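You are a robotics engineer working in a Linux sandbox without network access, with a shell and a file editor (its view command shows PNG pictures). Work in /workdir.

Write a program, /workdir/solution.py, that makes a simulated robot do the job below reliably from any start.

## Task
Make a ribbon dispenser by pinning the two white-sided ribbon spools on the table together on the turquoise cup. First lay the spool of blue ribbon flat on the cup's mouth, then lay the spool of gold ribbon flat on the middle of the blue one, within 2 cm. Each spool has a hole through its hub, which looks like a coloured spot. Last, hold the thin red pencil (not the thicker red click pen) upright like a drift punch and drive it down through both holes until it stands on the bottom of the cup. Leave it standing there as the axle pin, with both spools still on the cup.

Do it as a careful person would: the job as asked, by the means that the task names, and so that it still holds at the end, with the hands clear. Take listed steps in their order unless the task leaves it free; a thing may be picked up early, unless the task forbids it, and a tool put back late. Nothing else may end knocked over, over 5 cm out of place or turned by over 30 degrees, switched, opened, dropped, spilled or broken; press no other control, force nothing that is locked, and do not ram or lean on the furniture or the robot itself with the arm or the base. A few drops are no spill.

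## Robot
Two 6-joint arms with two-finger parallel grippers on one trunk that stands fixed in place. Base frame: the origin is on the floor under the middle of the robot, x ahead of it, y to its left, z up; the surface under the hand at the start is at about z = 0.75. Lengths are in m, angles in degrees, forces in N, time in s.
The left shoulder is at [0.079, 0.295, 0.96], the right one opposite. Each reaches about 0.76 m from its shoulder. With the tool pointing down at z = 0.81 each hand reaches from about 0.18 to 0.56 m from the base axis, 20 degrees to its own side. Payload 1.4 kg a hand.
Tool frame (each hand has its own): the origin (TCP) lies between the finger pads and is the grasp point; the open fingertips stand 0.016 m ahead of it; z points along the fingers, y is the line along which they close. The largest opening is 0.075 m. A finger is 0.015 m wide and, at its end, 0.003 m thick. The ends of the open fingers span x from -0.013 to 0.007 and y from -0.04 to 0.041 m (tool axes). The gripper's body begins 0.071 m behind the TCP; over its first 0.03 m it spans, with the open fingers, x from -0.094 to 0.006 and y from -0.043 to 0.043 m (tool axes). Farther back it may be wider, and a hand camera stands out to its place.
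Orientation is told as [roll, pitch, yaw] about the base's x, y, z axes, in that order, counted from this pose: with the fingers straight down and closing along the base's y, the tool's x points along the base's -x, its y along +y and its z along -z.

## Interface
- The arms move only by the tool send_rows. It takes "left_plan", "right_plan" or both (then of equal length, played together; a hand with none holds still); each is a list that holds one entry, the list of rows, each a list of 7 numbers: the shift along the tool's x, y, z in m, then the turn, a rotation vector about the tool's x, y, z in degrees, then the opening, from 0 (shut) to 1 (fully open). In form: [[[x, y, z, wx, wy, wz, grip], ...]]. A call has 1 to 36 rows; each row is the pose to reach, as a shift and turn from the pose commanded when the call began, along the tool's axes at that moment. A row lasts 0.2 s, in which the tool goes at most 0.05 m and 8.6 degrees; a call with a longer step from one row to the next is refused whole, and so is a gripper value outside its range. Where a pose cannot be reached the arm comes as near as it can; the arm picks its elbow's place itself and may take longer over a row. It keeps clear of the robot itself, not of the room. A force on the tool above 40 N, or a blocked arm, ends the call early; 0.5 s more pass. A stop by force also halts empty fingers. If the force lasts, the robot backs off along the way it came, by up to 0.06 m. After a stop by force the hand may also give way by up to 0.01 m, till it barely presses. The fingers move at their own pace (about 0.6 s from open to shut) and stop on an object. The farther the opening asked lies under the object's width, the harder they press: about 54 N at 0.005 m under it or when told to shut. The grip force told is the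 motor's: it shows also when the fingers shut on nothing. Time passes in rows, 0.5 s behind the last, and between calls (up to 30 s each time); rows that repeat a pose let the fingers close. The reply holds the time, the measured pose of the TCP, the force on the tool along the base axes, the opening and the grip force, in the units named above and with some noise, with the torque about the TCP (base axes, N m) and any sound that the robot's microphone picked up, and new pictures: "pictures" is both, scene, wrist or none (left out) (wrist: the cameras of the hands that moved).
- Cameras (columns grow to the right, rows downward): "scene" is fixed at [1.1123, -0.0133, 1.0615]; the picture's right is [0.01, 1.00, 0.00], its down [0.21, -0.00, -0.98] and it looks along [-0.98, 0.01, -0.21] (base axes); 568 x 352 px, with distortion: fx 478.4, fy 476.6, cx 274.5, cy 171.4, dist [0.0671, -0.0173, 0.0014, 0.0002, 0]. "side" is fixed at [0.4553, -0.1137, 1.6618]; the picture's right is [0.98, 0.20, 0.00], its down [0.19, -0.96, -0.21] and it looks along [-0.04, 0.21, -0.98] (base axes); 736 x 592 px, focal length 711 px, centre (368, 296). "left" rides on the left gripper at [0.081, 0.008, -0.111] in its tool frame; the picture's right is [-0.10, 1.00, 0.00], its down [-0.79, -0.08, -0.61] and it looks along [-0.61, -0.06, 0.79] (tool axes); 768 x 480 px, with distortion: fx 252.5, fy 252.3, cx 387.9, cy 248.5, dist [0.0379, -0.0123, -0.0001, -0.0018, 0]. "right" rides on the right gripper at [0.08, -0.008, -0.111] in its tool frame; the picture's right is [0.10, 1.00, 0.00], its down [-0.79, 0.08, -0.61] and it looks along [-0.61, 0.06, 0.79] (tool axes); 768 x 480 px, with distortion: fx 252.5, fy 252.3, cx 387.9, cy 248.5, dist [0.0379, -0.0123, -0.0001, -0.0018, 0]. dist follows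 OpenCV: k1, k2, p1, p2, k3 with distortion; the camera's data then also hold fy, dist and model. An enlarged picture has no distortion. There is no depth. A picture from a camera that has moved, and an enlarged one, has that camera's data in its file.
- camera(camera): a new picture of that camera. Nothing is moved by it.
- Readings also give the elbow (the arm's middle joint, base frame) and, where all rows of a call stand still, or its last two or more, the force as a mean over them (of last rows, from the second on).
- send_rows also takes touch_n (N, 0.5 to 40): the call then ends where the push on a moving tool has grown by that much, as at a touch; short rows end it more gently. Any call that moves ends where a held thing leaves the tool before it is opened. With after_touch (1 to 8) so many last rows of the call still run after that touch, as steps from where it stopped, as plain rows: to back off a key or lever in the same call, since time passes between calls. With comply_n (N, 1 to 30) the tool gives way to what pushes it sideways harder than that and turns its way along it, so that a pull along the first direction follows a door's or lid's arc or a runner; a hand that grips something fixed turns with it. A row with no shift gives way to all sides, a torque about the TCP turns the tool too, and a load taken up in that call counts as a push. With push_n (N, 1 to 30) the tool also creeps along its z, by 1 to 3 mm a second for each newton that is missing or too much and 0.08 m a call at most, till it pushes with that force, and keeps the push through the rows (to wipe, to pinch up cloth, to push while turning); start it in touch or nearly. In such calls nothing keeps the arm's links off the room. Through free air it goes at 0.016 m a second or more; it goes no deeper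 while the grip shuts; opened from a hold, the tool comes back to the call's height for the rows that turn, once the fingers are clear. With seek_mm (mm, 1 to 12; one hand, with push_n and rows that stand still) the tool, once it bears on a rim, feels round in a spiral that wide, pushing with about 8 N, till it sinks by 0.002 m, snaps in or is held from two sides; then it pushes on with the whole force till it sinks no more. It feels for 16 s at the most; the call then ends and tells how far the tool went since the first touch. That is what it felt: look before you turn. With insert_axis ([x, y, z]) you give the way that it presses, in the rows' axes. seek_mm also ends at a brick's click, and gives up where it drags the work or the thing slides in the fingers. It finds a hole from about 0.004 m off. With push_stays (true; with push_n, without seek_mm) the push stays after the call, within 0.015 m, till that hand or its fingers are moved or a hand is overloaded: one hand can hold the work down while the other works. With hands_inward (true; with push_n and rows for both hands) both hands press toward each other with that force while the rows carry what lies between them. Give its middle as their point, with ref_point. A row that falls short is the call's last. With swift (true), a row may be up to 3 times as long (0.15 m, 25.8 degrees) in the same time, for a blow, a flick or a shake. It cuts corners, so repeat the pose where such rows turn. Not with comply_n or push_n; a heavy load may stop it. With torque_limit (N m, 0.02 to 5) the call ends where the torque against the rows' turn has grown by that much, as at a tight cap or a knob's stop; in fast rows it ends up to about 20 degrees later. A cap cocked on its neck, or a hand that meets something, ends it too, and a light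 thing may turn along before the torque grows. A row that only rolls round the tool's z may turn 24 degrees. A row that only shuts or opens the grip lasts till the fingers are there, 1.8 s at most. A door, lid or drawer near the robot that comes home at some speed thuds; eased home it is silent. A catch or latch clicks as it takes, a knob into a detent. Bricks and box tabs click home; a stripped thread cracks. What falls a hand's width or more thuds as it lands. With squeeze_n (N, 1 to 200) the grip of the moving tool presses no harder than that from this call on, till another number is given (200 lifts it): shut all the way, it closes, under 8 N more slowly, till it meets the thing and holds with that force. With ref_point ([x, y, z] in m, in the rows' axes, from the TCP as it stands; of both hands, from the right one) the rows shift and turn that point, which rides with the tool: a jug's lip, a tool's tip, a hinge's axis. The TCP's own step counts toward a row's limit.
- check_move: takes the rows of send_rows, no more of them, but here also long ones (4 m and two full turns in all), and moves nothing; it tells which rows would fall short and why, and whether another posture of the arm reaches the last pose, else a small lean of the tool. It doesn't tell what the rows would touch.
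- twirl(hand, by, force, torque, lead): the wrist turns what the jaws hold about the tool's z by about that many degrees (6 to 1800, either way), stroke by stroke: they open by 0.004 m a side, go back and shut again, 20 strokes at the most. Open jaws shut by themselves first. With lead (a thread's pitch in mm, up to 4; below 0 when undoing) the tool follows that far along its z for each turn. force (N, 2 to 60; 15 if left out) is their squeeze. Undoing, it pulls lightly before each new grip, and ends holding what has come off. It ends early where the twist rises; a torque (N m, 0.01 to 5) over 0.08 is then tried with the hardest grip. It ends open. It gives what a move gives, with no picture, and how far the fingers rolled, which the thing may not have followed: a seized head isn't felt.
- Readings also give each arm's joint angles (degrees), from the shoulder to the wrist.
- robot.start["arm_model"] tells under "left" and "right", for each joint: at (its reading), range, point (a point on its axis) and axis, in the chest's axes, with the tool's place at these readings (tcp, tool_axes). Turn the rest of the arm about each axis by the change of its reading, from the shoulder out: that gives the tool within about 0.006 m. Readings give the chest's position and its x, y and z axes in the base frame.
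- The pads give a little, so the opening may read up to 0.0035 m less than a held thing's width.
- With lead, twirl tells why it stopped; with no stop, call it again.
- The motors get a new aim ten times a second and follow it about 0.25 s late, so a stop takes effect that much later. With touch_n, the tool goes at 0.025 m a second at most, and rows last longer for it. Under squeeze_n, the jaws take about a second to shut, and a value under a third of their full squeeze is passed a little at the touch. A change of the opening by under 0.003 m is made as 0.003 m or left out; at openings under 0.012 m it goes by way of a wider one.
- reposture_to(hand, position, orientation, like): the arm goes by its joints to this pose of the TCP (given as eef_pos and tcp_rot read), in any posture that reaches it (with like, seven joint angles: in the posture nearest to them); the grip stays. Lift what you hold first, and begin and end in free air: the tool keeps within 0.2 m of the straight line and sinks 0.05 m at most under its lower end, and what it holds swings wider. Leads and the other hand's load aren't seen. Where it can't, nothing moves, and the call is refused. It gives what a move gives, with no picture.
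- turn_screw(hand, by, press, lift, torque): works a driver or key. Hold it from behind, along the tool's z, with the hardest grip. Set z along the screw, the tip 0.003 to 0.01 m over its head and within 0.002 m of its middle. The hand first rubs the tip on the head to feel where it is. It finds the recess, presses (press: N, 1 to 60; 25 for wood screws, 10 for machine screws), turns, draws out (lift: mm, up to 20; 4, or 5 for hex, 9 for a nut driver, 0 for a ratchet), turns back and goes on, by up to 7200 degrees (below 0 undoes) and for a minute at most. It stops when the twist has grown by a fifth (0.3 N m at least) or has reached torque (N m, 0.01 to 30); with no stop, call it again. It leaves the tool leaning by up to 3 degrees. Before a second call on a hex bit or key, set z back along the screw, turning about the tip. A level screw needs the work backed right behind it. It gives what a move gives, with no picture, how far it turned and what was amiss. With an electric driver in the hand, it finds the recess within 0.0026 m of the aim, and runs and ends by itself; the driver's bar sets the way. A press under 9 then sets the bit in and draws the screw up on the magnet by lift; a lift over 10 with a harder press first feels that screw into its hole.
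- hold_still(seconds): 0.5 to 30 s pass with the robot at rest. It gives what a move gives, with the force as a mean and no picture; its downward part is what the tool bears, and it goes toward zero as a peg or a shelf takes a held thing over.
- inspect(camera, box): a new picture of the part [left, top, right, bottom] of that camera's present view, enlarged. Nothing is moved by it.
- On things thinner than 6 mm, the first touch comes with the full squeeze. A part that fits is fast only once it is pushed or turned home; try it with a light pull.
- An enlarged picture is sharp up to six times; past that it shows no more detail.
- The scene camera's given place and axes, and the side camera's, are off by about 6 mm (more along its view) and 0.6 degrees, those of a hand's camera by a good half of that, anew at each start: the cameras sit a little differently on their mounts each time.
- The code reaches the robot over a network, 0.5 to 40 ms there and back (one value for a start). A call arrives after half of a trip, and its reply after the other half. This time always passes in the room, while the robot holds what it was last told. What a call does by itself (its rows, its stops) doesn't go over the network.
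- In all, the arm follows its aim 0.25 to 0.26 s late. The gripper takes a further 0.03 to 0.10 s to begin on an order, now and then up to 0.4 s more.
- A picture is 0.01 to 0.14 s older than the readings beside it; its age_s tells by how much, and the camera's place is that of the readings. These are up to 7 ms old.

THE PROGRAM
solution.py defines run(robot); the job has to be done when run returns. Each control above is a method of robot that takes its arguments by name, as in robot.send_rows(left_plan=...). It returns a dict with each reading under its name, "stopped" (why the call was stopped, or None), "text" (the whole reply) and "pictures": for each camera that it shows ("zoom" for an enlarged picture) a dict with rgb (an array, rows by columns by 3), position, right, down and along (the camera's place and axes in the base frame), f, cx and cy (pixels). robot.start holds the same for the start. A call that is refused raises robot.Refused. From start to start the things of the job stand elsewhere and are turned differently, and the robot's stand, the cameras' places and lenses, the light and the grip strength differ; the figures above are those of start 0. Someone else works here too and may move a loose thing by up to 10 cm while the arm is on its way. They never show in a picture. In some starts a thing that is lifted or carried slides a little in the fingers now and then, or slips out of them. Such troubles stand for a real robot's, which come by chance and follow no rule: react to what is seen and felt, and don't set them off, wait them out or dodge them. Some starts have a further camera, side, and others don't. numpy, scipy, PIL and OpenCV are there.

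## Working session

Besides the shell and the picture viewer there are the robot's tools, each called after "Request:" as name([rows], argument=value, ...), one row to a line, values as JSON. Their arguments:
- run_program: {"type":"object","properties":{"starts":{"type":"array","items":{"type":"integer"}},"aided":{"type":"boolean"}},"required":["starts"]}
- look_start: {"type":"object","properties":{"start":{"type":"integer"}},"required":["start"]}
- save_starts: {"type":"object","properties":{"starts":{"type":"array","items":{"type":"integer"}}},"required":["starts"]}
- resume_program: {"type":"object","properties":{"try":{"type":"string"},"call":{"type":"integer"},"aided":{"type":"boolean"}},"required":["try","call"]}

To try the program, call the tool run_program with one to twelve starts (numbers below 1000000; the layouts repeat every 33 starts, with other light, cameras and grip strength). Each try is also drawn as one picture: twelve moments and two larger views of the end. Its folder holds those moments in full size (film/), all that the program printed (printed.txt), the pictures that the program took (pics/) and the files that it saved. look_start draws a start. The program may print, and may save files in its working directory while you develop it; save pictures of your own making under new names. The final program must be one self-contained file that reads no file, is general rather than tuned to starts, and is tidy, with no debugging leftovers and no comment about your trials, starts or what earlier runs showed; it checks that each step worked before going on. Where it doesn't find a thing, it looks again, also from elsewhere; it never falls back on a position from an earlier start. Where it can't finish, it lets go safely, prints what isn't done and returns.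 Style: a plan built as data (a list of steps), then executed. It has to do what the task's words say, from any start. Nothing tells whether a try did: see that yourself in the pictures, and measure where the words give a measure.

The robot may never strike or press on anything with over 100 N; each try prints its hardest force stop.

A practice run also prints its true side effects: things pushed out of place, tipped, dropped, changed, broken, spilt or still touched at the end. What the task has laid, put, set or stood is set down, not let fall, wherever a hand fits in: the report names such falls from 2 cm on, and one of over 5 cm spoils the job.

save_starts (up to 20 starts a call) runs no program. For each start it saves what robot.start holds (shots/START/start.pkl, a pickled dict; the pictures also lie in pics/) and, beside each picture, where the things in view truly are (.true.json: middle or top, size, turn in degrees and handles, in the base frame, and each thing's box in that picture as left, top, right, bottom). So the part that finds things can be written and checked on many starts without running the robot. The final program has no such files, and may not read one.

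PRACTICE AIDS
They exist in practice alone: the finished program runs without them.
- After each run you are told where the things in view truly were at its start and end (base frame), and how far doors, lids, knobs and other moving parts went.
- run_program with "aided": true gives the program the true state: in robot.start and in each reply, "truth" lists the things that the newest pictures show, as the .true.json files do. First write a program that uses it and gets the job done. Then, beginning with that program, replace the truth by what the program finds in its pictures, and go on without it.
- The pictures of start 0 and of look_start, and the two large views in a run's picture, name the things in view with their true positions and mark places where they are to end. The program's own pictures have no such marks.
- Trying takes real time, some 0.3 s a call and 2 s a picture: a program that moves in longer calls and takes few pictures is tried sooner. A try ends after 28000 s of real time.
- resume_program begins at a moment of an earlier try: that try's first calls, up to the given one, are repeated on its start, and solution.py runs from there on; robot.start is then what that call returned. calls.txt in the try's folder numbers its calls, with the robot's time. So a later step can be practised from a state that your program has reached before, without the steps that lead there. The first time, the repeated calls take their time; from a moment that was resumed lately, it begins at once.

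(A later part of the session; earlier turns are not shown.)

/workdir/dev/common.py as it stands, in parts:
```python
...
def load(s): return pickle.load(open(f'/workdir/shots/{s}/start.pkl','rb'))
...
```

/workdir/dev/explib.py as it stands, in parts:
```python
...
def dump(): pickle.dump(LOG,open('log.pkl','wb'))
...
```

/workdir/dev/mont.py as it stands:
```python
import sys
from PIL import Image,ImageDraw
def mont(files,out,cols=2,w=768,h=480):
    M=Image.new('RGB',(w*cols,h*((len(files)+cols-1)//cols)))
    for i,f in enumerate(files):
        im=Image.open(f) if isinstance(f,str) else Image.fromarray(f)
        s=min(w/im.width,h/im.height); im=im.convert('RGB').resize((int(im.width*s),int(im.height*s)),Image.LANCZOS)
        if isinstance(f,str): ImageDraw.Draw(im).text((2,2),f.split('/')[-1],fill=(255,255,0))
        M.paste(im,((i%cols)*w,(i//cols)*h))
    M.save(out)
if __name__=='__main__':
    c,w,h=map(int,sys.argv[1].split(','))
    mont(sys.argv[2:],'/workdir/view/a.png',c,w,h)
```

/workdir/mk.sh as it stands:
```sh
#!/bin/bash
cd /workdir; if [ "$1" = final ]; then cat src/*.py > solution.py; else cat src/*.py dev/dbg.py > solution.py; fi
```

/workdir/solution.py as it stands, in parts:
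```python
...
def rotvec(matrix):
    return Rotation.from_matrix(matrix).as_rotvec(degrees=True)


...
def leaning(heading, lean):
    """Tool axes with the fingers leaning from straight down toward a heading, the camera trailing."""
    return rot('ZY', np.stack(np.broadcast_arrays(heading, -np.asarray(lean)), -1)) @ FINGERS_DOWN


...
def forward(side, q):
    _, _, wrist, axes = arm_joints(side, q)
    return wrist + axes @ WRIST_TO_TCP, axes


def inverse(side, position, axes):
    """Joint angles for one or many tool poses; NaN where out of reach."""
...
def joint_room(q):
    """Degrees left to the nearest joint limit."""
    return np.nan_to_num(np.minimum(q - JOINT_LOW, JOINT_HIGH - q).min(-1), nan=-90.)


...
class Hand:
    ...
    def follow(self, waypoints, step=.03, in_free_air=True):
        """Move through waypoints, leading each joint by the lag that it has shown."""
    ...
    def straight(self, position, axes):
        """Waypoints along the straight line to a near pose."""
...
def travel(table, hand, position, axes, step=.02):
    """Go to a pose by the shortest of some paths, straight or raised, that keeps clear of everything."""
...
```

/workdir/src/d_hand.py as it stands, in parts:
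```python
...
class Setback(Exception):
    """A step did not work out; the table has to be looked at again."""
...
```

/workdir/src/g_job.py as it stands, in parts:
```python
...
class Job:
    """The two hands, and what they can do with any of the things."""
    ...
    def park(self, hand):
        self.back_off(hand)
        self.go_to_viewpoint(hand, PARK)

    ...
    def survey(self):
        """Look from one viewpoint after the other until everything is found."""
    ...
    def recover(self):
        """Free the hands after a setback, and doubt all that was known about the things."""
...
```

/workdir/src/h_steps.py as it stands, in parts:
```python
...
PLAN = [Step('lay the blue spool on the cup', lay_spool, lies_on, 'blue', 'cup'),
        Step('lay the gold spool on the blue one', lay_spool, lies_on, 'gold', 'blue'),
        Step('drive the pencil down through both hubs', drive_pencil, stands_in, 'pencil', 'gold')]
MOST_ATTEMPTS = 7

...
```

View /workdir/runs/013_start1/film.png

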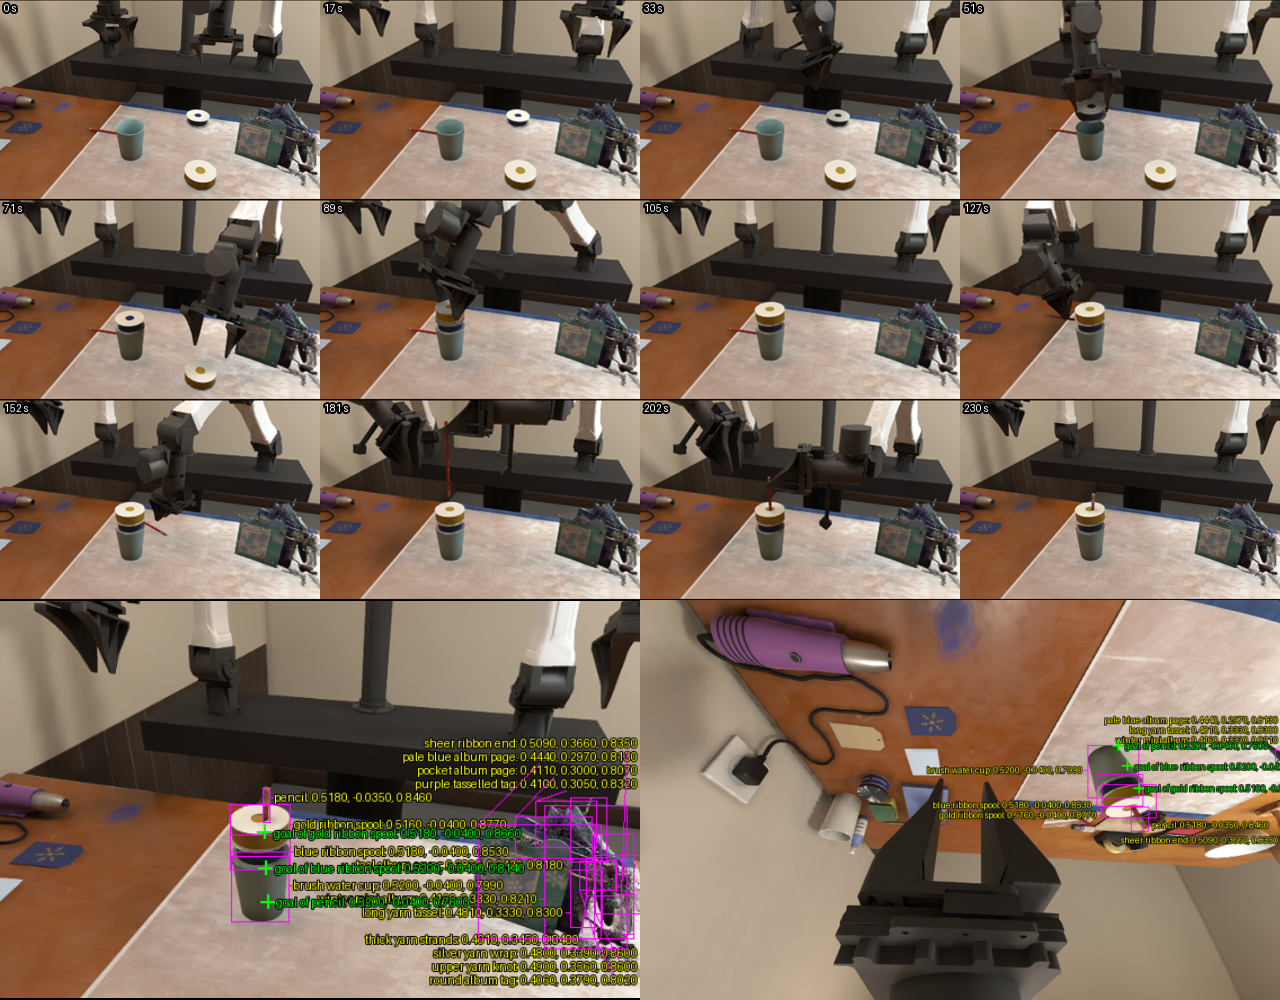

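```bash
cd /workdir; cat > dev/ed.py <<'E'
def sub(f,a,b,new):
    f='/workdir/src/'+f; s=open(f).read(); i=s.index(a); j=s.index(b,i) if b else len(s); open(f,'w').write(s[:i]+new+s[j:])
def rep(f,a,b):
    f='/workdir/src/'+f; s=open(f).read(); assert s.count(a)==1,(s.count(a),a); open(f,'w').write(s.replace(a,b))
E
python - <<'E'
exec(open('/workdir/dev/ed.py').read())
sub('h_steps.py','MOST_ATTEMPTS = 7',None,'''MOST_ROUNDS, MOST_SETBACKS = 30, 3


def run(robot):
    job = Job(robot)

    def steps_left():
        return [step for step in PLAN if not step.is_done(job.things, step.thing, step.support)]

    setbacks, upset = 0, False
    for _ in range(MOST_ROUNDS):
        try:
            if upset:
                job.recover()
                upset = False
            job.survey()
            if not steps_left() or setbacks >= MOST_SETBACKS:
                break
            step = steps_left()[0]
            if not {step.thing, step.support} <= set(job.things):
                raise Setback(f'cannot find all that is needed to {step.title}')
            step.action(job, step.thing, step.support)
        except Replan as change:
            print(change)
        except (Setback, robot.Refused) as trouble:
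            print(trouble)
            setbacks, upset = setbacks + 1, True
            if setbacks > MOST_SETBACKS:
                break
    for hand in job.hands:
        job.park(hand)
    for step in steps_left():
        print('Not done:', step.title)
''')
E
./mk.sh
```

```text
(no output)
```

Request:
run_program(starts=[0,2,3,4,5,6], aided=true)

```text
start 0: the program ran to its end; ended at 233 s after 150 calls; force stops 0; side effects: none; picture: runs/014_start0/film.png
truly, at the start (base frame, m): blue ribbon spool middle [0.416, 0.178, 0.768], turned 170.0 degrees; brush water cup middle [0.488, 0.023, 0.799], turned -161.0 degrees; gold ribbon spool middle [0.555, 0.146, 0.768], turned 3.0 degrees; pencil middle [0.501, -0.12, 0.76], turned -90.0 degrees; water cup top [0.488, 0.023, 0.76], turned -161.0 degrees; purple tasselled tag middle [0.46, 0.305, 0.832], turned -90.0 degrees; teal album cover middle [0.429, 0.342, 0.818], turned to -0.0 degrees (shut 0.0, open 150.0); winter mini album middle [0.466, 0.333, 0.821], turned -90.0 degrees; pocket album page middle [0.461, 0.3, 0.807], turned to 0.0 degrees (shut 0.0, open 120.0); lilac vellum scrap middle [0.386, 0.293, 0.756], its own corners [[0.365, 0.313, 0.756], [0.379, 0.284, 0.756], [0.405, 0.267, 0.756], [0.393, 0.307, 0.756]], 100% lying open; pale blue album page middle [0.494, 0.297, 0.813], turned to 0.0 degrees (shut 0.0, open 120.0); blue album back cover middle [0.507, 0.268, 0.814], turned to 0.0 degrees (shut 0.0, open 120.0); thick yarn strands middle [0.51, 0.345, 0.848], turned to -0.0 degrees (shut 0.0, open 170.0); silver yarn wrap middle [0.529, 0.339, 0.86], turned to 0.0 degrees (shut 0.0, open 170.0); round album tag middle [0.456, 0.379, 0.802], turned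 to 0.0 degrees (shut 0.0, open 150.0); long yarn tassel middle [0.531, 0.333, 0.83], turned to -0.0 degrees (shut 0.0, open 190.0)
truly, at the end (base frame, m): blue ribbon spool middle [0.485, 0.02, 0.853], turned 171.0 degrees; brush water cup middle [0.488, 0.023, 0.799], turned -161.0 degrees; gold ribbon spool middle [0.483, 0.02, 0.877], turned -27.0 degrees; pencil middle [0.485, 0.015, 0.846], turned 80.0 degrees; water cup top [0.488, 0.023, 0.76], turned -161.0 degrees; teal album cover middle [0.429, 0.342, 0.818], turned to -0.0 degrees (shut 0.0, open 150.0); purple tasselled tag middle [0.46, 0.305, 0.832], turned -90.0 degrees; winter mini album middle [0.466, 0.333, 0.821], turned -90.0 degrees; thick yarn strands middle [0.51, 0.345, 0.848], turned to -0.0 degrees (shut 0.0, open 170.0); round album tag middle [0.456, 0.379, 0.802], turned to 0.0 degrees (shut 0.0, open 150.0); silver yarn wrap middle [0.529, 0.339, 0.86], turned to 0.0 degrees (shut 0.0, open 170.0); pocket album page middle [0.461, 0.3, 0.807], turned to 0.0 degrees (shut 0.0, open 120.0); upper yarn knot middle [0.54, 0.356, 0.86], turned to 0.0 degrees (shut 0.0, open 190.0); pale blue album page middle [0.494, 0.297, 0.813], turned to 0.0 degrees (shut 0.0, open 120.0); long yarn tassel middle [0.531, 0.333, 0.83], turned to -0.0 degrees (shut 0.0, open 190.0); lilac vellum scrap middle [0.386, 0.293, 0.756], its own corners [[0.365, 0.313, 0.756], [0.379, 0.284, 0.756], [0.405, 0.267, 0.756], [0.393, 0.307, 0.756]], 100% lying open
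truly, parts that move: teal album cover turns from 0 (shut) to 150 (open) degrees: -0 at the start, -0 to -0 on the way, -0 at the end; pocket album page turns from 0 (shut) to 120 (open) degrees: 0 at the start, 0 to 0 on the way, 0 at the end; pale blue album page turns from 0 (shut) to 120 (open) degrees: 0 at the start, 0 to 0 on the way, 0 at the end; blue album back cover turns from 0 (shut) to 120 (open) degrees: 0 at the start, 0 to 0 on the way, 0 at the end; thick yarn strands turns from 0 (shut) to 170 (open) degrees: -0 at the start, -0 to -0 on the way, -0 at the end; silver yarn wrap turns from 0 (shut) to 170 (open) degrees: 0 at the start, 0 to 0 on the way, 0 at the end; round album tag turns from 0 (shut) to 150 (open) degrees: 0 at the start, 0 to 0 on the way, 0 at the end; long yarn tassel turns from 0 (shut) to 190 (open) degrees: -0 at the start, -0 to -0 on the way, -0 at the end
things about the blue are not as they were

start 2: the program ran to its end; ended at 421 s after 148 calls; force stops 0; side effects: none; picture: runs/014_start2/film.png
truly, at the start (base frame, m): blue ribbon spool middle [0.354, 0.016, 0.768], turned 89.0 degrees; brush water cup middle [0.45, 0.0, 0.799], turned -90.0 degrees; gold ribbon spool middle [0.543, 0.125, 0.768], turned -146.0 degrees; pencil middle [0.451, -0.12, 0.76], turned -90.0 degrees; water cup top [0.45, 0.0, 0.76], turned -90.0 degrees; purple tasselled tag middle [0.41, 0.305, 0.832], turned -90.0 degrees; blue album back cover middle [0.457, 0.268, 0.814], turned to 0.0 degrees (shut 0.0, open 120.0); pocket album page middle [0.411, 0.3, 0.807], turned to 0.0 degrees (shut 0.0, open 120.0); winter mini album middle [0.416, 0.333, 0.821], turned -90.0 degrees; pale blue album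 page middle [0.444, 0.297, 0.813], turned to 0.0 degrees (shut 0.0, open 120.0); lilac vellum scrap middle [0.336, 0.293, 0.756], its own corners [[0.315, 0.313, 0.756], [0.329, 0.284, 0.756], [0.355, 0.267, 0.756], [0.344, 0.307, 0.756]], 100% lying open; teal album cover middle [0.38, 0.342, 0.818], turned to -0.0 degrees (shut 0.0, open 150.0); thick yarn strands middle [0.461, 0.345, 0.848], turned to -0.0 degrees (shut 0.0, open 170.0); silver yarn wrap middle [0.48, 0.339, 0.86], turned to 0.0 degrees (shut 0.0, open 170.0); long yarn tassel middle [0.481, 0.333, 0.83], turned to -0.0 degrees (shut 0.0, open 190.0); upper yarn knot middle [0.49, 0.356, 0.86], turned to 0.0 degrees (shut 0.0, open 190.0)
truly, at the end (base frame, m): blue ribbon spool middle [0.354, 0.016, 0.768], turned 89.0 degrees; brush water cup middle [0.45, 0.0, 0.799], turned -90.0 degrees; gold ribbon spool middle [0.543, 0.125, 0.768], turned -146.0 degrees; pencil middle [0.451, -0.12, 0.76], turned -90.0 degrees; water cup top [0.45, 0.0, 0.76], turned -90.0 degrees; teal album cover middle [0.38, 0.342, 0.818], turned to -0.0 degrees (shut 0.0, open 150.0); thick yarn strands middle [0.461, 0.345, 0.848], turned to -0.0 degrees (shut 0.0, open 170.0); purple tasselled tag middle [0.41, 0.305, 0.832], turned -90.0 degrees; winter mini album middle [0.416, 0.333, 0.821], turned -90.0 degrees; silver yarn wrap middle [0.48, 0.339, 0.86], turned to 0.0 degrees (shut 0.0, open 170.0); upper yarn knot middle [0.49, 0.356, 0.86], turned to 0.0 degrees (shut 0.0, open 190.0); round album tag middle [0.406, 0.379, 0.802], turned to 0.0 degrees (shut 0.0, open 150.0); pocket album page middle [0.411, 0.3, 0.807], turned to 0.0 degrees (shut 0.0, open 120.0); pale blue album page middle [0.444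, 0.297, 0.813], turned to 0.0 degrees (shut 0.0, open 120.0); long yarn tassel middle [0.481, 0.333, 0.83], turned to -0.0 degrees (shut 0.0, open 190.0); blue album back cover middle [0.457, 0.268, 0.814], turned to 0.0 degrees (shut 0.0, open 120.0)
truly, parts that move: blue album back cover turns from 0 (shut) to 120 (open) degrees: 0 at the start, 0 to 0 on the way, 0 at the end; pocket album page turns from 0 (shut) to 120 (open) degrees: 0 at the start, 0 to 0 on the way, 0 at the end; pale blue album page turns from 0 (shut) to 120 (open) degrees: 0 at the start, 0 to 0 on the way, 0 at the end; teal album cover turns from 0 (shut) to 150 (open) degrees: -0 at the start, -0 to -0 on the way, -0 at the end; thick yarn strands turns from 0 (shut) to 170 (open) degrees: -0 at the start, -0 to -0 on the way, -0 at the end; silver yarn wrap turns from 0 (shut) to 170 (open) degrees: 0 at the start, 0 to 0 on the way, 0 at the end; long yarn tassel turns from 0 (shut) to 190 (open) degrees: -0 at the start, -0 to -0 on the way, -0 at the end; upper yarn knot turns from 0 (shut) to 190 (open) degrees: 0 at the start, 0 to 0 on the way, 0 at the end
the blue spool does not come between the fingers
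the blue spool does not come between the fingers
the blue is not where it should be
Not done: lay the blue spool on the cup
Not done: lay the gold spool on the blue one
Not done: drive the pencil down through both hubs

start 3: the program ran to its end; ended at 243 s after 163 calls; force stops 0; side effects: none; picture: runs/014_start3/film.png
truly, at the start (base frame, m): blue ribbon spool middle [0.411, 0.061, 0.768], turned -100.0 degrees; brush water cup middle [0.45, -0.05, 0.799], turned -90.0 degrees; gold ribbon spool middle [0.655, -0.027, 0.768], turned -134.0 degrees; pencil middle [0.451, -0.17, 0.76], turned -90.0 degrees; water cup top [0.45, -0.05, 0.76], turned -90.0 degrees; purple tasselled tag middle [0.41, 0.255, 0.832], turned -90.0 degrees; blue album back cover middle [0.457, 0.218, 0.814], turned to 0.0 degrees (shut 0.0, open 120.0); pocket album page middle [0.411, 0.25, 0.807], turned to 0.0 degrees (shut 0.0, open 120.0); pale blue album page middle [0.444, 0.247, 0.813], turned to 0.0 degrees (shut 0.0, open 120.0); winter mini album middle [0.416, 0.283, 0.821], turned -90.0 degrees; teal album cover middle [0.379, 0.292, 0.818], turned to -0.0 degrees (shut 0.0, open 150.0); lilac vellum scrap middle [0.336, 0.243, 0.756], its own corners [[0.315, 0.263, 0.756], [0.329, 0.234, 0.756], [0.355, 0.217, 0.756], [0.344, 0.257, 0.756]], 100% lying open; thick yarn strands middle [0.461, 0.295, 0.848], turned to -0.0 degrees (shut 0.0, open 170.0); silver yarn wrap middle [0.48, 0.289, 0.86], turned to 0.0 degrees (shut 0.0, open 170.0); long yarn tassel middle [0.481, 0.283, 0.83], turned to -0.0 degrees (shut 0.0, open 190.0); upper yarn knot middle [0.49, 0.306, 0.86], turned to 0.0 degrees (shut 0.0, open 190.0)
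truly, at the end (base frame, m): blue ribbon spool middle [0.448, -0.046, 0.853], turned -140.0 degrees; brush water cup middle [0.45, -0.05, 0.799], turned -90.0 degrees; gold ribbon spool middle [0.449, -0.046, 0.877], turned -114.0 degrees; pencil middle [0.445, -0.044, 0.846], turned -29.0 degrees; water cup top [0.45, -0.05, 0.76], turned -90.0 degrees; teal album cover middle [0.379, 0.292, 0.818], turned to -0.0 degrees (shut 0.0, open 150.0); thick yarn strands middle [0.461, 0.295, 0.848], turned to -0.0 degrees (shut 0.0, open 170.0); silver yarn wrap middle [0.48, 0.289, 0.86], turned to 0.0 degrees (shut 0.0, open 170.0); upper yarn knot middle [0.49, 0.306, 0.86], turned to 0.0 degrees (shut 0.0, open 190.0); round album tag middle [0.406, 0.329, 0.802], turned to 0.0 degrees (shut 0.0, open 150.0); winter mini album middle [0.416, 0.283, 0.821], turned -90.0 degrees; purple tasselled tag middle [0.41, 0.255, 0.832], turned -90.0 degrees; pocket album page middle [0.411, 0.25, 0.807], turned to 0.0 degrees (shut 0.0, open 120.0); long yarn tassel middle [0.481, 0.283, 0.83], turned to -0.0 degrees (shut 0.0, open 190.0); pale blue album page middle [0.444, 0.247, 0.813], turned to 0.0 degrees (shut 0.0, open 120.0); sheer ribbon end middle [0.509, 0.316, 0.835], its own corners [[0.508, 0.314, 0.856], [0.52, 0.321, 0.818], [0.509, 0.317, 0.815], [0.498, 0.312, 0.852]], 20% lying open
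truly, parts that move: blue album back cover turns from 0 (shut) to 120 (open) degrees: 0 at the start, 0 to 0 on the way, 0 at the end; pocket album page turns from 0 (shut) to 120 (open) degrees: 0 at the start, 0 to 0 on the way, 0 at the end; pale blue album page turns from 0 (shut) to 120 (open) degrees: 0 at the start, 0 to 0 on the way, 0 at the end; teal album cover turns from 0 (shut) to 150 (open) degrees: -0 at the start, -0 to -0 on the way, -0 at the end; thick yarn strands turns from 0 (shut) to 170 (open) degrees: -0 at the start, -0 to -0 on the way, -0 at the end; silver yarn wrap turns from 0 (shut) to 170 (open) degrees: 0 at the start, 0 to 0 on the way, 0 at the end; long yarn tassel turns from 0 (shut) to 190 (open) degrees: -0 at the start, -0 to -0 on the way, -0 at the end; upper yarn knot turns from 0 (shut) to 190 (open) degrees: 0 at the start, 0 to 0 on the way, 0 at the end

start 4: the program ran to its end; ended at 326 s after 224 calls; force stops 0; side effects: none; picture: runs/014_start4/film.png
truly, at the start (base frame, m): blue ribbon spool middle [0.395, 0.171, 0.768], turned 102.0 degrees; brush water cup middle [0.467, 0.028, 0.799], turned -76.0 degrees; gold ribbon spool middle [0.61, 0.128, 0.768], turned 56.0 degrees; pencil middle [0.501, -0.12, 0.76], turned -90.0 degrees; water cup top [0.467, 0.028, 0.76], turned -76.0 degrees; purple tasselled tag middle [0.46, 0.305, 0.832], turned -90.0 degrees; lilac vellum scrap middle [0.386, 0.293, 0.756], its own corners [[0.365, 0.313, 0.756], [0.379, 0.284, 0.756], [0.405, 0.267, 0.756], [0.394, 0.307, 0.756]], 100% lying open; pocket album page middle [0.461, 0.3, 0.807], turned to 0.0 degrees (shut 0.0, open 120.0); teal album cover middle [0.43, 0.342, 0.818],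 turned to -0.0 degrees (shut 0.0, open 150.0); winter mini album middle [0.466, 0.333, 0.821], turned -90.0 degrees; blue album back cover middle [0.507, 0.268, 0.814], turned to 0.0 degrees (shut 0.0, open 120.0); pale blue album page middle [0.494, 0.297, 0.813], turned to 0.0 degrees (shut 0.0, open 120.0); thick yarn strands middle [0.511, 0.345, 0.848], turned to -0.0 degrees (shut 0.0, open 170.0); silver yarn wrap middle [0.53, 0.339, 0.86], turned to 0.0 degrees (shut 0.0, open 170.0); round album tag middle [0.456, 0.379, 0.802], turned to 0.0 degrees (shut 0.0, open 150.0); long yarn tassel middle [0.531, 0.333, 0.83], turned to -0.0 degrees (shut 0.0, open 190.0)
truly, at the end (base frame, m): blue ribbon spool middle [0.465, 0.027, 0.853], turned 41.0 degrees; brush water cup middle [0.467, 0.028, 0.799], turned -76.0 degrees; gold ribbon spool middle [0.463, 0.028, 0.877], turned 37.0 degrees; pencil middle [0.461, 0.032, 0.846], turned -56.0 degrees; water cup top [0.467, 0.028, 0.76], turned -76.0 degrees; teal album cover middle [0.43, 0.342, 0.818], turned to -0.0 degrees (shut 0.0, open 150.0); purple tasselled tag middle [0.46, 0.305, 0.832], turned -90.0 degrees; winter mini album middle [0.466, 0.333, 0.821], turned -90.0 degrees; thick yarn strands middle [0.511, 0.345, 0.848], turned to -0.0 degrees (shut 0.0, open 170.0); round album tag middle [0.456, 0.379, 0.802], turned to 0.0 degrees (shut 0.0, open 150.0); silver yarn wrap middle [0.53, 0.339, 0.86], turned to 0.0 degrees (shut 0.0, open 170.0); pocket album page middle [0.461, 0.3, 0.807], turned to 0.0 degrees (shut 0.0, open 120.0); upper yarn knot middle [0.54, 0.356, 0.86], turned to 0.0 degrees (shut 0.0, open 190.0); pale blue album page middle [0.494, 0.297, 0.813], turned to 0.0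 degrees (shut 0.0, open 120.0); long yarn tassel middle [0.531, 0.333, 0.83], turned to -0.0 degrees (shut 0.0, open 190.0); lilac vellum scrap middle [0.386, 0.293, 0.756], its own corners [[0.365, 0.313, 0.756], [0.379, 0.284, 0.756], [0.405, 0.267, 0.756], [0.394, 0.307, 0.756]], 100% lying open
truly, parts that move: pocket album page turns from 0 (shut) to 120 (open) degrees: 0 at the start, 0 to 0 on the way, 0 at the end; teal album cover turns from 0 (shut) to 150 (open) degrees: -0 at the start, -0 to -0 on the way, -0 at the end; blue album back cover turns from 0 (shut) to 120 (open) degrees: 0 at the start, 0 to 0 on the way, 0 at the end; pale blue album page turns from 0 (shut) to 120 (open) degrees: 0 at the start, 0 to 0 on the way, 0 at the end; thick yarn strands turns from 0 (shut) to 170 (open) degrees: -0 at the start, -0 to -0 on the way, -0 at the end; silver yarn wrap turns from 0 (shut) to 170 (open) degrees: 0 at the start, 0 to 0 on the way, 0 at the end; round album tag turns from 0 (shut) to 150 (open) degrees: 0 at the start, 0 to 0 on the way, 0 at the end; long yarn tassel turns from 0 (shut) to 190 (open) degrees: -0 at the start, -0 to -0 on the way, -0 at the end
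things about the gold are not as they were
things about the blue are not as they were

start 5: the program ran to its end; ended at 239 s after 167 calls; force stops 0; side effects: none; picture: runs/014_start5/film.png
truly, at the start (base frame, m): blue ribbon spool middle [0.43, 0.151, 0.768], turned -131.0 degrees; brush water cup middle [0.45, 0.0, 0.799], turned -90.0 degrees; gold ribbon spool middle [0.566, 0.031, 0.768], turned 90.0 degrees; pencil middle [0.451, -0.12, 0.76], turned -90.0 degrees; water cup top [0.45, 0.0, 0.76], turned -90.0 degrees; purple tasselled tag middle [0.41, 0.305, 0.832], turned -90.0 degrees; blue album back cover middle [0.457, 0.268, 0.814], turned to 0.0 degrees (shut 0.0, open 120.0); pocket album page middle [0.411, 0.3, 0.807], turned to 0.0 degrees (shut 0.0, open 120.0); pale blue album page middle [0.444, 0.297, 0.813], turned to 0.0 degrees (shut 0.0, open 120.0); winter mini album middle [0.416, 0.333, 0.821], turned -90.0 degrees; lilac vellum scrap middle [0.336, 0.293, 0.756], its own corners [[0.315, 0.313, 0.756], [0.329, 0.284, 0.756], [0.355, 0.267, 0.756], [0.344, 0.307, 0.756]], 100% lying open; teal album cover middle [0.38, 0.342, 0.818], turned to -0.0 degrees (shut 0.0, open 150.0); thick yarn strands middle [0.461, 0.345, 0.848], turned to -0.0 degrees (shut 0.0, open 170.0); silver yarn wrap middle [0.48, 0.339, 0.86], turned to 0.0 degrees (shut 0.0, open 170.0); long yarn tassel middle [0.481, 0.333, 0.83], turned to -0.0 degrees (shut 0.0, open 190.0); upper yarn knot middle [0.49, 0.356, 0.86], turned to 0.0 degrees (shut 0.0, open 190.0)
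truly, at the end (base frame, m): blue ribbon spool middle [0.448, 0.0, 0.853], turned -180.0 degrees; brush water cup middle [0.45, 0.0, 0.799], turned -90.0 degrees; gold ribbon spool middle [0.449, 0.002, 0.877], turned 118.0 degrees; pencil middle [0.452, -0.003, 0.846], turned 129.0 degrees; water cup top [0.45, 0.0, 0.76], turned -90.0 degrees; teal album cover middle [0.38, 0.342, 0.818], turned to -0.0 degrees (shut 0.0, open 150.0); thick yarn strands middle [0.461, 0.345, 0.848], turned to -0.0 degrees (shut 0.0, open 170.0); silver yarn wrap middle [0.48, 0.339, 0.86], turned to 0.0 degrees (shut 0.0, open 170.0); purple tasselled tag middle [0.41, 0.305, 0.832], turned -90.0 degrees; winter mini album middle [0.416, 0.333, 0.821], turned -90.0 degrees; upper yarn knot middle [0.49, 0.356, 0.86], turned to 0.0 degrees (shut 0.0, open 190.0); round album tag middle [0.406, 0.379, 0.802], turned to 0.0 degrees (shut 0.0, open 150.0); pocket album page middle [0.411, 0.3, 0.807], turned to 0.0 degrees (shut 0.0, open 120.0); long yarn tassel middle [0.481, 0.333, 0.83], turned to -0.0 degrees (shut 0.0, open 190.0); pale blue album page middle [0.444, 0.297, 0.813], turned to 0.0 degrees (shut 0.0, open 120.0); sheer ribbon end middle [0.509, 0.366, 0.835], its own corners [[0.508, 0.364, 0.856], [0.52, 0.371, 0.818], [0.509, 0.367, 0.815], [0.498, 0.362, 0.852]], 20% lying open
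truly, parts that move: blue album back cover turns from 0 (shut) to 120 (open) degrees: 0 at the start, 0 to 0 on the way, 0 at the end; pocket album page turns from 0 (shut) to 120 (open) degrees: 0 at the start, 0 to 0 on the way, 0 at the end; pale blue album page turns from 0 (shut) to 120 (open) degrees: 0 at the start, 0 to 0 on the way, 0 at the end; teal album cover turns from 0 (shut) to 150 (open) degrees: -0 at the start, -0 to -0 on the way, -0 at the end; thick yarn strands turns from 0 (shut) to 170 (open) degrees: -0 at the start, -0 to -0 on the way, -0 at the end; silver yarn wrap turns from 0 (shut) to 170 (open) degrees: 0 at the start, 0 to 0 on the way, 0 at the end; long yarn tassel turns from 0 (shut) to 190 (open) degrees: -0 at the start, -0 to -0 on the way, -0 at the end; upper yarn knot turns from 0 (shut) to 190 (open) degrees: 0 at the start, 0 to 0 on the way, 0 at the end
things about the blue are not as they were
things about the blue are not as they were

start 6: the program ran to its end; ended at 271 s after 138 calls; force stops 0; side effects: water cup tipped; water cup was pushed out of place; picture: runs/014_start6/film.png
truly, at the start (base frame, m): blue ribbon spool middle [0.345, 0.09, 0.768], turned 150.0 degrees; brush water cup middle [0.413, -0.054, 0.799], turned 29.0 degrees; gold ribbon spool middle [0.554, 0.124, 0.768], turned 26.0 degrees; pencil middle [0.501, -0.12, 0.76], turned -90.0 degrees; water cup top [0.413, -0.054, 0.76], turned 29.0 degrees; purple tasselled tag middle [0.46, 0.305, 0.832], turned -90.0 degrees; lilac vellum scrap middle [0.386, 0.293, 0.756], its own corners [[0.365, 0.313, 0.756], [0.379, 0.284, 0.756], [0.405, 0.267, 0.756], [0.394, 0.307, 0.756]], 100% lying open; pocket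 album page middle [0.461, 0.3, 0.807], turned to 0.0 degrees (shut 0.0, open 120.0); teal album cover middle [0.43, 0.342, 0.818], turned to -0.0 degrees (shut 0.0, open 150.0); winter mini album middle [0.466, 0.333, 0.821], turned -90.0 degrees; blue album back cover middle [0.507, 0.268, 0.814], turned to 0.0 degrees (shut 0.0, open 120.0); pale blue album page middle [0.494, 0.297, 0.813], turned to 0.0 degrees (shut 0.0, open 120.0); thick yarn strands middle [0.511, 0.345, 0.848], turned to -0.0 degrees (shut 0.0, open 170.0); silver yarn wrap middle [0.53, 0.339, 0.86], turned to 0.0 degrees (shut 0.0, open 170.0); long yarn tassel middle [0.531, 0.333, 0.83], turned to -0.0 degrees (shut 0.0, open 190.0); round album tag middle [0.456, 0.379, 0.802], turned to 0.0 degrees (shut 0.0, open 150.0)
truly, at the end (base frame, m): blue ribbon spool middle [0.443, 0.026, 0.768], turned 151.0 degrees; brush water cup middle [0.528, -0.022, 0.787], turned 57.0 degrees; gold ribbon spool middle [0.554, 0.124, 0.768], turned 26.0 degrees; pencil middle [0.501, -0.12, 0.76], turned -90.0 degrees; water cup top [0.495, -0.003, 0.784], turned 57.0 degrees; teal album cover middle [0.43, 0.342, 0.818], turned to -0.0 degrees (shut 0.0, open 150.0); purple tasselled tag middle [0.46, 0.305, 0.832], turned -90.0 degrees; winter mini album middle [0.466, 0.333, 0.821], turned -90.0 degrees; thick yarn strands middle [0.511, 0.345, 0.848], turned to -0.0 degrees (shut 0.0, open 170.0); round album tag middle [0.456, 0.379, 0.802], turned to 0.0 degrees (shut 0.0, open 150.0); silver yarn wrap middle [0.53, 0.339, 0.86], turned to 0.0 degrees (shut 0.0, open 170.0); pocket album page middle [0.461, 0.3, 0.807], turned to 0.0 degrees (shut 0.0, open 120.0); upper yarn knot middle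 [0.54, 0.356, 0.86], turned to 0.0 degrees (shut 0.0, open 190.0); pale blue album page middle [0.494, 0.297, 0.813], turned to 0.0 degrees (shut 0.0, open 120.0); long yarn tassel middle [0.531, 0.333, 0.83], turned to -0.0 degrees (shut 0.0, open 190.0); lilac vellum scrap middle [0.386, 0.293, 0.756], its own corners [[0.365, 0.313, 0.756], [0.379, 0.284, 0.756], [0.405, 0.267, 0.756], [0.394, 0.307, 0.756]], 100% lying open
truly, parts that move: pocket album page turns from 0 (shut) to 120 (open) degrees: 0 at the start, 0 to 0 on the way, 0 at the end; teal album cover turns from 0 (shut) to 150 (open) degrees: -0 at the start, -0 to -0 on the way, -0 at the end; blue album back cover turns from 0 (shut) to 120 (open) degrees: 0 at the start, 0 to 0 on the way, 0 at the end; pale blue album page turns from 0 (shut) to 120 (open) degrees: 0 at the start, 0 to 0 on the way, 0 at the end; thick yarn strands turns from 0 (shut) to 170 (open) degrees: -0 at the start, -0 to -0 on the way, -0 at the end; silver yarn wrap turns from 0 (shut) to 170 (open) degrees: 0 at the start, 0 to 0 on the way, 0 at the end; long yarn tassel turns from 0 (shut) to 190 (open) degrees: -0 at the start, -0 to -0 on the way, -0 at the end; round album tag turns from 0 (shut) to 150 (open) degrees: 0 at the start, 0 to 0 on the way, 0 at the end
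the cup is not where it should be
cannot find all that is needed to lay the blue spool on the cup
cannot find all that is needed to lay the blue spool on the cup
Not done: lay the blue spool on the cup
Not done: lay the gold spool on the blue one
Not done: drive the pencil down through both hubs
```

```bash
cd /workdir; awk '/MOVE/{f=1} f' runs/014_start2/trace.txt | cut -c1-190 | head -24; echo; awk '/MOVE/{f=1} f' runs/014_start6/trace.txt | cut -c1-230 | head -22; echo; grep -E "MOVE|raised|STOP" runs/014_start[0345]/trace.txt | cut -c6-170
```

```text
  24.4 #14 MOVE blue 1.84 right lean 32 turn 0 take 0 spot None put 40.0
  28.9 #15   travel left [330,360,1020] err [-2.2 -0.7  1. ]
  34.8 #16   travel right [294,10,896] err [-1.1 -0.1 -1.9]
  34.8 #17 look right gold[549,118,778] blue[354,11,781] cup[450,-6,841] pencil[449,-42,760]  off [-0.3 -0.1 -0.1  1.6 -3.5  0.6]
  37.7 #18   settle [304,11,827] err [0.8 0.  1.4] 0.4
  37.7 #19 look right gold[549,118,778] blue[356,10,781] cup[453,-8,841] pencil[449,-42,760]  off [-0.2 -0.  -0.2  1.6 -3.6  0.7]
  37.7 #20 measure right blue [355.7   9.7 780.7] tilt [ 0.4 -0.2] q0.86 TRUE blue [354,16,768] y89 t0
  49.1 #25   settle [311,10,777] err [-6.5 -7.8 35.4] 1.5
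  49.1 #26 measure right blue [354.1  11.4 780.6] tilt [ 0.3 -0.2] q0.87 TRUE blue [354,16,768] y89 t0
  56.5 #29   settle [350,11,777] err [ -9.1 -12.1  28.3] 2.3
  56.5 #30 measure right blue [355.9   8.9 780.8] tilt [ 0.3 -0.2] q0.81 TRUE blue [354,16,768] y89 t0
  69.9 #35   settle [311,9,777] err [-5.7 -9.4 35.1] 1.9
  69.9 #36 measure right blue [353.8  11.5 780.6] tilt [ 0.4 -0.2] q0.85 TRUE blue [354,16,768] y89 t0
  77.1 #39   settle [349,12,777] err [-12.7 -16.6  24.1] 3.6
  77.1 #40 measure right blue [354.2  10.6 780.7] tilt [ 0.3 -0.2] q0.81 TRUE blue [354,16,768] y89 t0
  89.9 #45   settle [310,11,777] err [ -7.5 -19.   34.2] 3.5
  89.9 #46 measure right blue [353.4  11.3 780.7] tilt [ 0.4 -0.2] q0.81 TRUE blue [354,16,768] y89 t0
  97.7 #49   settle [349,11,777] err [-12.7 -18.9  25.9] 4.0
  97.7 #50 measure right blue [353.7  10.6 780.5] tilt [ 0.3 -0.2] q0.81 TRUE blue [354,16,768] y89 t0
 102.7 #52   settle [311,10,817] err [ -9.5 -14.8  26. ] 3.9
 106.7 #53   travel right [360,-270,1020] err [18.3  3.2 37.5]
 106.7 #54 look right gold[554,127,771] blue[355,9,779] cup[452,-6,842] pencil[452,-44,760]  off [-0.2 -0.1 -0.2  1.6 -3.5  0.3]
 106.7 #54 MOVE blue 1.85 right lean 32 turn 0 take 10 spot None put 40.0
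 108.6 #55   travel right [291,-2,895] err [  99.4 -246.8  177.2]

  24.6 #14 MOVE blue 1.85 right lean 32 turn 0 take 40 spot None put 40.0
  28.8 #15   travel left [330,360,1020] err [-1.  -0.3 -1.2]
  28.8 #16 !! MOVED cup [413,-54,799] [464,20,799]
  35.5 #16   travel right [295,49,896] err [-1.5 -2.1 -0.9]
  35.5 #17 look right blue[340,92,783] gold[553,128,779] cup[459,22,842] pencil[500,-36,760]  off [-0.5 -0.  -0.2  1.8  0.3 -0.5]
  38.1 #18   settle [302,61,829] err [-1.3 -1.8 -1. ] 0.3
  38.1 #19 look right blue[343,93,782] gold[553,128,779] cup[552,27,827] pencil[500,-36,760]  off [-0.3  0.2 -0.1  1.4  0.1 -0.2]
  38.1 #20 measure right blue [343.2  92.7 780.7] tilt [ 0.2 -0.3] q0.80 TRUE blue [345,90,768] y150 t0
  42.4 #22   settle [309,64,777] err [ 0.2 -0.2  0.3] 0.2
  42.4 #23 measure right blue [343.1  93.1 781.1] tilt [ 0.2 -0.3] q0.82 TRUE blue [345,90,768] y150 t0
  45.7 #25   settle [340,90,777] err [ 0.7 -0.4  0.8] 0.1
  45.7 #26 measure right blue [343.6  92.5 781.3] tilt [ 0.1 -0.3] q0.73 TRUE blue [345,90,768] y150 t0
  48.2 #27 closed blue 0.0643 27.3
  51.3 #29   settle [340,90,812] err [ 0.9 -0.6 -2.4] 0.1
  51.3 #30 !! MOVED cup [464,20,799] [522,-14,788]
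  55.6 #30   travel right [549,25,883] err [-0.8  0.   0.8]
  55.6 #31 look right gold[553,127,782] cup[552,27,827] pencil[500,-36,760]  off [-0.2  0.  -0.3  1.7 -0.1 -0.5]
  55.6 #32 measure raised Setback('the cup is not where it should be')
  60.3 #33   travel right [437,27,812] err [-0.6 -0.9 -0.8]
  60.3 #34 measure right blue HELD [441.6  30.  812.9] tilt [-0.8 -0.5] q0.55 tool [-6.6 -0.8  1.5] gap 0.0643 TRUE blue [442,26,800] y150 t1
  60.3 #35 !! MOVED cup [522,-14,788] [521,-18,787]
  64.6 #37   settle [435,26,783] err [ 0.5 -1.  -0.5] 0.2

014_start0/trace.txt:  24.0 #14 MOVE blue 1.84 left lean 32 turn 0 take 20 spot None put -30.0
014_start0/trace.txt:  28.2 #17 !! MOVED blue [416,178,768] [367,136,768]
014_start0/trace.txt:  31.3 #18 MOVE blue 1.84 right lean 32 turn 0 take 50 spot None put 40.0
014_start0/trace.txt:  74.7 #46 MOVE gold 1.62 left lean 32 turn 0 take 0 spot None put -30.0
014_start0/trace.txt: 117.0 #74 MOVE pencil 1.06 right lean 15 turn 0 take 90 spot [350,0,760] put 90.0
014_start0/trace.txt: 137.0 #86 !! MOVED pencil [501,-120,760] [496,-120,760]
014_start0/trace.txt: 155.8 #94 MOVE pencil 1.46 right lean 0 turn 0 take 90 spot None put 80.0
014_start0/trace.txt: 218.2 #144 !! MOVED pencil [486,19,846] [485,15,846]
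014_start3/trace.txt:  24.7 #14 MOVE blue 1.84 left lean 32 turn 0 take 0 spot None put -40.0
014_start3/trace.txt:  64.5 #45 MOVE gold 0.39 right lean 44 turn 0 take 30 spot None put 50.0
014_start3/trace.txt: 112.9 #75 MOVE pencil 0.98 right lean 15 turn 0 take 90 spot [380,60,760] put 60.0
014_start3/trace.txt: 151.8 #97 MOVE pencil 1.41 left lean 0 turn 0 take 60 spot None put 0.0
014_start3/trace.txt: 228.1 #157 !! MOVED pencil [449,-47,846] [445,-44,846]
014_start4/trace.txt:  23.8 #14 MOVE blue 1.84 left lean 32 turn 0 take 30 spot None put -30.0
014_start4/trace.txt:  63.0 #43 MOVE gold 1.83 left lean 32 turn 0 take -20 spot None put -30.0
014_start4/trace.txt: 103.1 #73 MOVE pencil 0.91 right lean 15 turn 0 take 90 spot [350,-30,760] put 90.0
014_start4/trace.txt: 143.9 #96 MOVE gold 1.36 left lean 32 turn 0 take -20 spot [440,60,780] put 10.0
014_start4/trace.txt: 151.9 #99 MOVE gold 1.38 left lean 32 turn 0 take -30 spot [380,90,780] put -50.0
014_start4/trace.txt: 187.9 #122 MOVE blue 1.84 left lean 32 turn 0 take -30 spot None put -30.0
014_start4/trace.txt: 191.4 #124 MOVE gold 1.82 left lean 32 turn 0 take -40 spot None put -30.0
014_start4/trace.txt: 225.8 #150 MOVE pencil 1.33 right lean 0 turn 0 take 90 spot None put -10.0
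014_start4/trace.txt: 311.3 #218 !! MOVED pencil [463,28,846] [461,32,846]
014_start5/trace.txt:  23.9 #14 MOVE blue 1.85 left lean 32 turn 0 take 20 spot None put -40.0
014_start5/trace.txt:  28.5 #17 !! MOVED blue [430,151,768] [478,156,768]
014_start5/trace.txt:  31.5 #18 MOVE blue 1.85 left lean 32 turn 0 take 20 spot None put -40.0
014_start5/trace.txt:  31.5 #19 !! MOVED blue [480,156,768] [504,157,768]
014_start5/trace.txt:  34.6 #20 MOVE blue 1.85 left lean 32 turn 0 take 10 spot None put -40.0
014_start5/trace.txt:  66.0 #44 MOVE gold 1.40 left lean 44 turn 0 take -80 spot None put -50.0
014_start5/trace.txt: 108.6 #76 MOVE pencil 0.84 right lean 15 turn 0 take 91 spot [350,30,760] put 90.0
014_start5/trace.txt: 151.1 #100 MOVE pencil 1.21 right lean 0 turn 0 take 90 spot None put -10.0
```

```bash
cd /workdir; awk '$1>102 && $1<156' runs/014_start4/trace.txt | grep -E "look|MOVE|measure" | cut -c1-210; ls runs/014_start6/pics/*.png | sed -n 11,13p;  ls runs/014_start4/pics/*right.png | tr '\n' ' '; python - <<'E'
import pickle
print(pickle.load(open('/workdir/shots/2/start.pkl','rb')).keys())
E
```

```text
 103.1 #73 measure left gold [464.3  30.1 890.5] tilt [0.1 0.2] q0.87 blue [466.1  28.5 866.2] tilt [-0.1  0.3] q0.79 TRUE gold [464,29,877] y46 t0 TRUE blue [465,27,853] y41 t0
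 103.1 #73 MOVE pencil 0.91 right lean 15 turn 0 take 90 spot [350,-30,760] put 90.0
 112.5 #76 look right cup[426,193,853] pencil[495,-35,760] blue[427,190,879] gold[425,192,903]  off [ 0.4 -0.3 -0.5  1.9 -1.3  1.9]
 143.9 #96 MOVE gold 1.36 left lean 32 turn 0 take -20 spot [440,60,780] put 10.0
 151.9 #99 look left cup[467,29,837] blue[467,26,863] gold[465,27,887] pencil[353,-40,760]  off [-0.1  0.2 -0.4  1.   1.1 -0.5]
 151.9 #99 MOVE gold 1.38 left lean 32 turn 0 take -30 spot [380,90,780] put -50.0
runs/014_start6/pics/022_right.png
runs/014_start6/pics/024_right.png
runs/014_start6/pics/025_zoom.png
runs/014_start4/pics/000_right.png runs/014_start4/pics/004_right.png runs/014_start4/pics/006_right.png runs/014_start4/pics/009_right.png runs/014_start4/pics/093_right.png runs/014_start4/pics/184_right.png dict_keys(['stopped', 'text', 'time_s', 'left_eef_pos', 'left_tcp_rot', 'left_force', 'left_ft_torque', 'left_finger_gap', 'left_grasp_force', 'left_joint angles', 'left_elbow', 'right_eef_pos', 'right_tcp_rot', 'right_force', 'right_ft_torque', 'right_finger_gap', 'right_grasp_force', 'right_joint angles', 'right_elbow', 'chest position', 'chest axes', 'pictures', 'arm_model'])
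```

```bash
cd /workdir; python dev/mont.py 2,768,480 runs/014_start4/pics/093_right.png runs/014_start6/pics/024_right.png runs/014_start2/film/$(ls runs/014_start2/film | sed -n 2p) runs/014_start2/pics/000_side.png; ls runs/014_start2/film
```

```text
00_0s.png
01_24s.png
02_49s.png
03_70s.png
04_88s.png
05_116s.png
06_142s.png
07_185s.png
08_220s.png
09_290s.png
10_347s.png
11_421s.png
```

View /workdir/view/a.png

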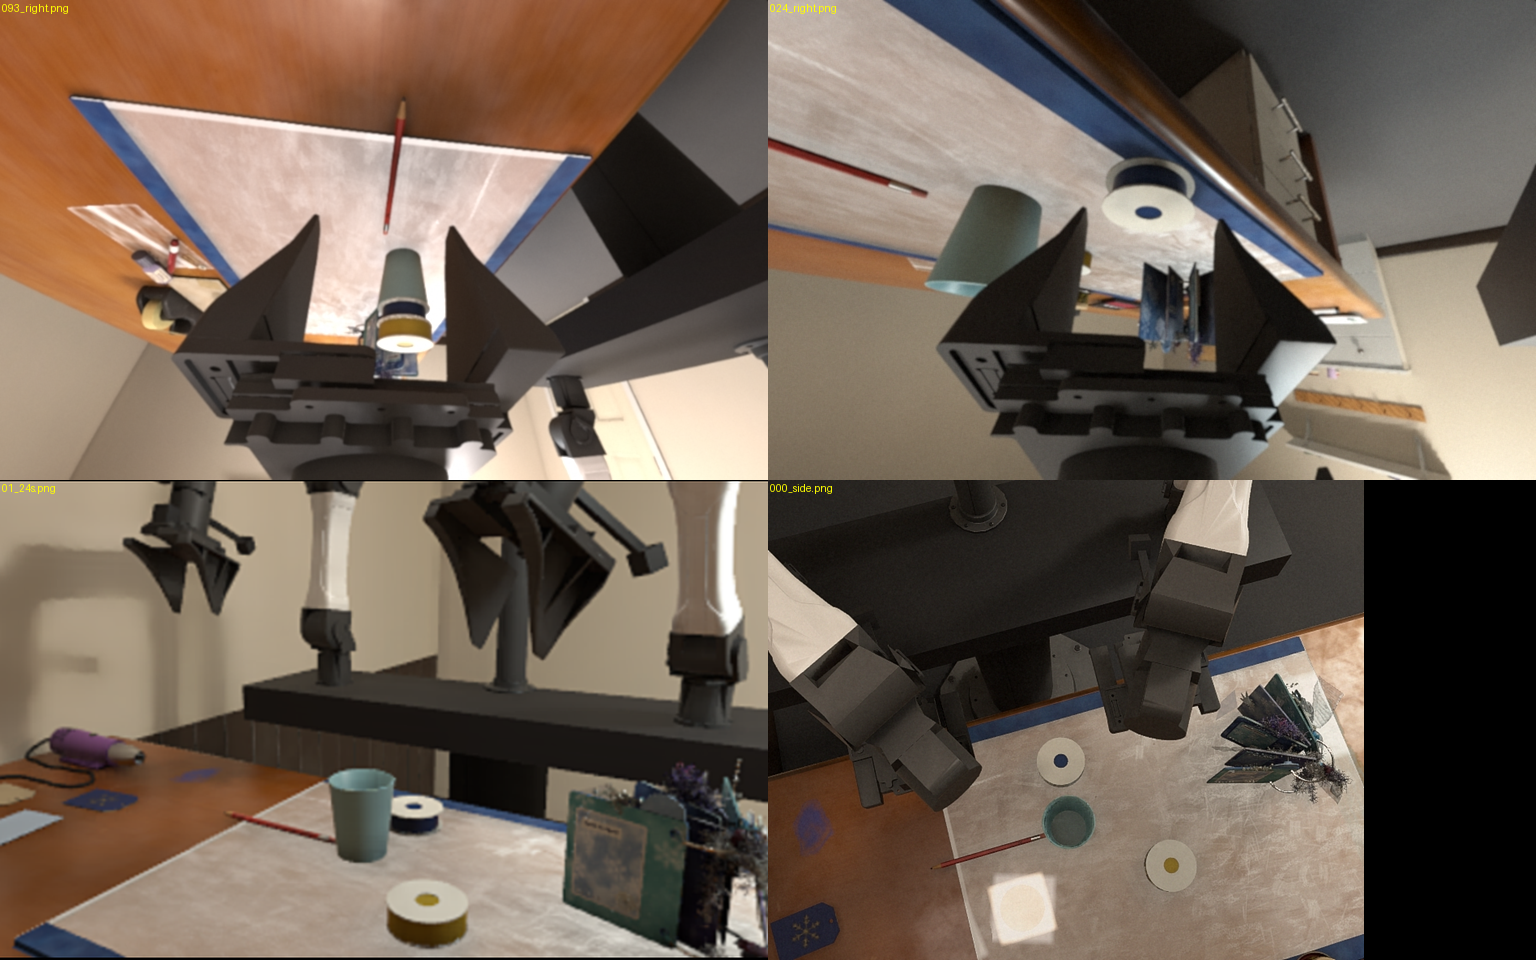

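```bash
cd /workdir; cat > dev/e6.py <<'E'

def run(robot):
    import pickle
    job=Job(robot); h=job.hands[0]; out=[]
    job.park(job.hands[1])
    origin,frame=forward(h.side,h.aim)
    first=True
    for heading in (0,40,80):
      for lean in (0,20,32,44):
        for z in (.777,.83,.9):
          for y in (-.15,0.01,.12):
            P=np.array([[x,y,z] for x in np.arange(.42,.21,-.01)]); A=np.tile(leaning(heading,lean),(len(P),1,1))
            ok=joint_room(inverse(h.side,P,A))>2
            if not ok.any(): continue
            rows=np.c_[(P-origin)@frame,rotvec(frame.T@A),np.ones(len(P))][ok]
            r=robot.check_move(right_plan=[rows.tolist()])
            out.append((heading,lean,P[ok],{k:v for k,v in r.items() if k!='pictures'}))
    pickle.dump(out,open('probe.pkl','wb'))
    travel(job.table,h,np.array([.3,.01,.9]),leaning(0,32))
    h.follow(h.straight(np.array([.311,.01,.79]),leaning(0,32)),.01)
    print(h.reply['text']); print({k:v for k,v in h.reply.items() if k not in('text','pictures')})
E
cat src/*.py dev/e6.py > solution.py
```

```text
(no output)
```

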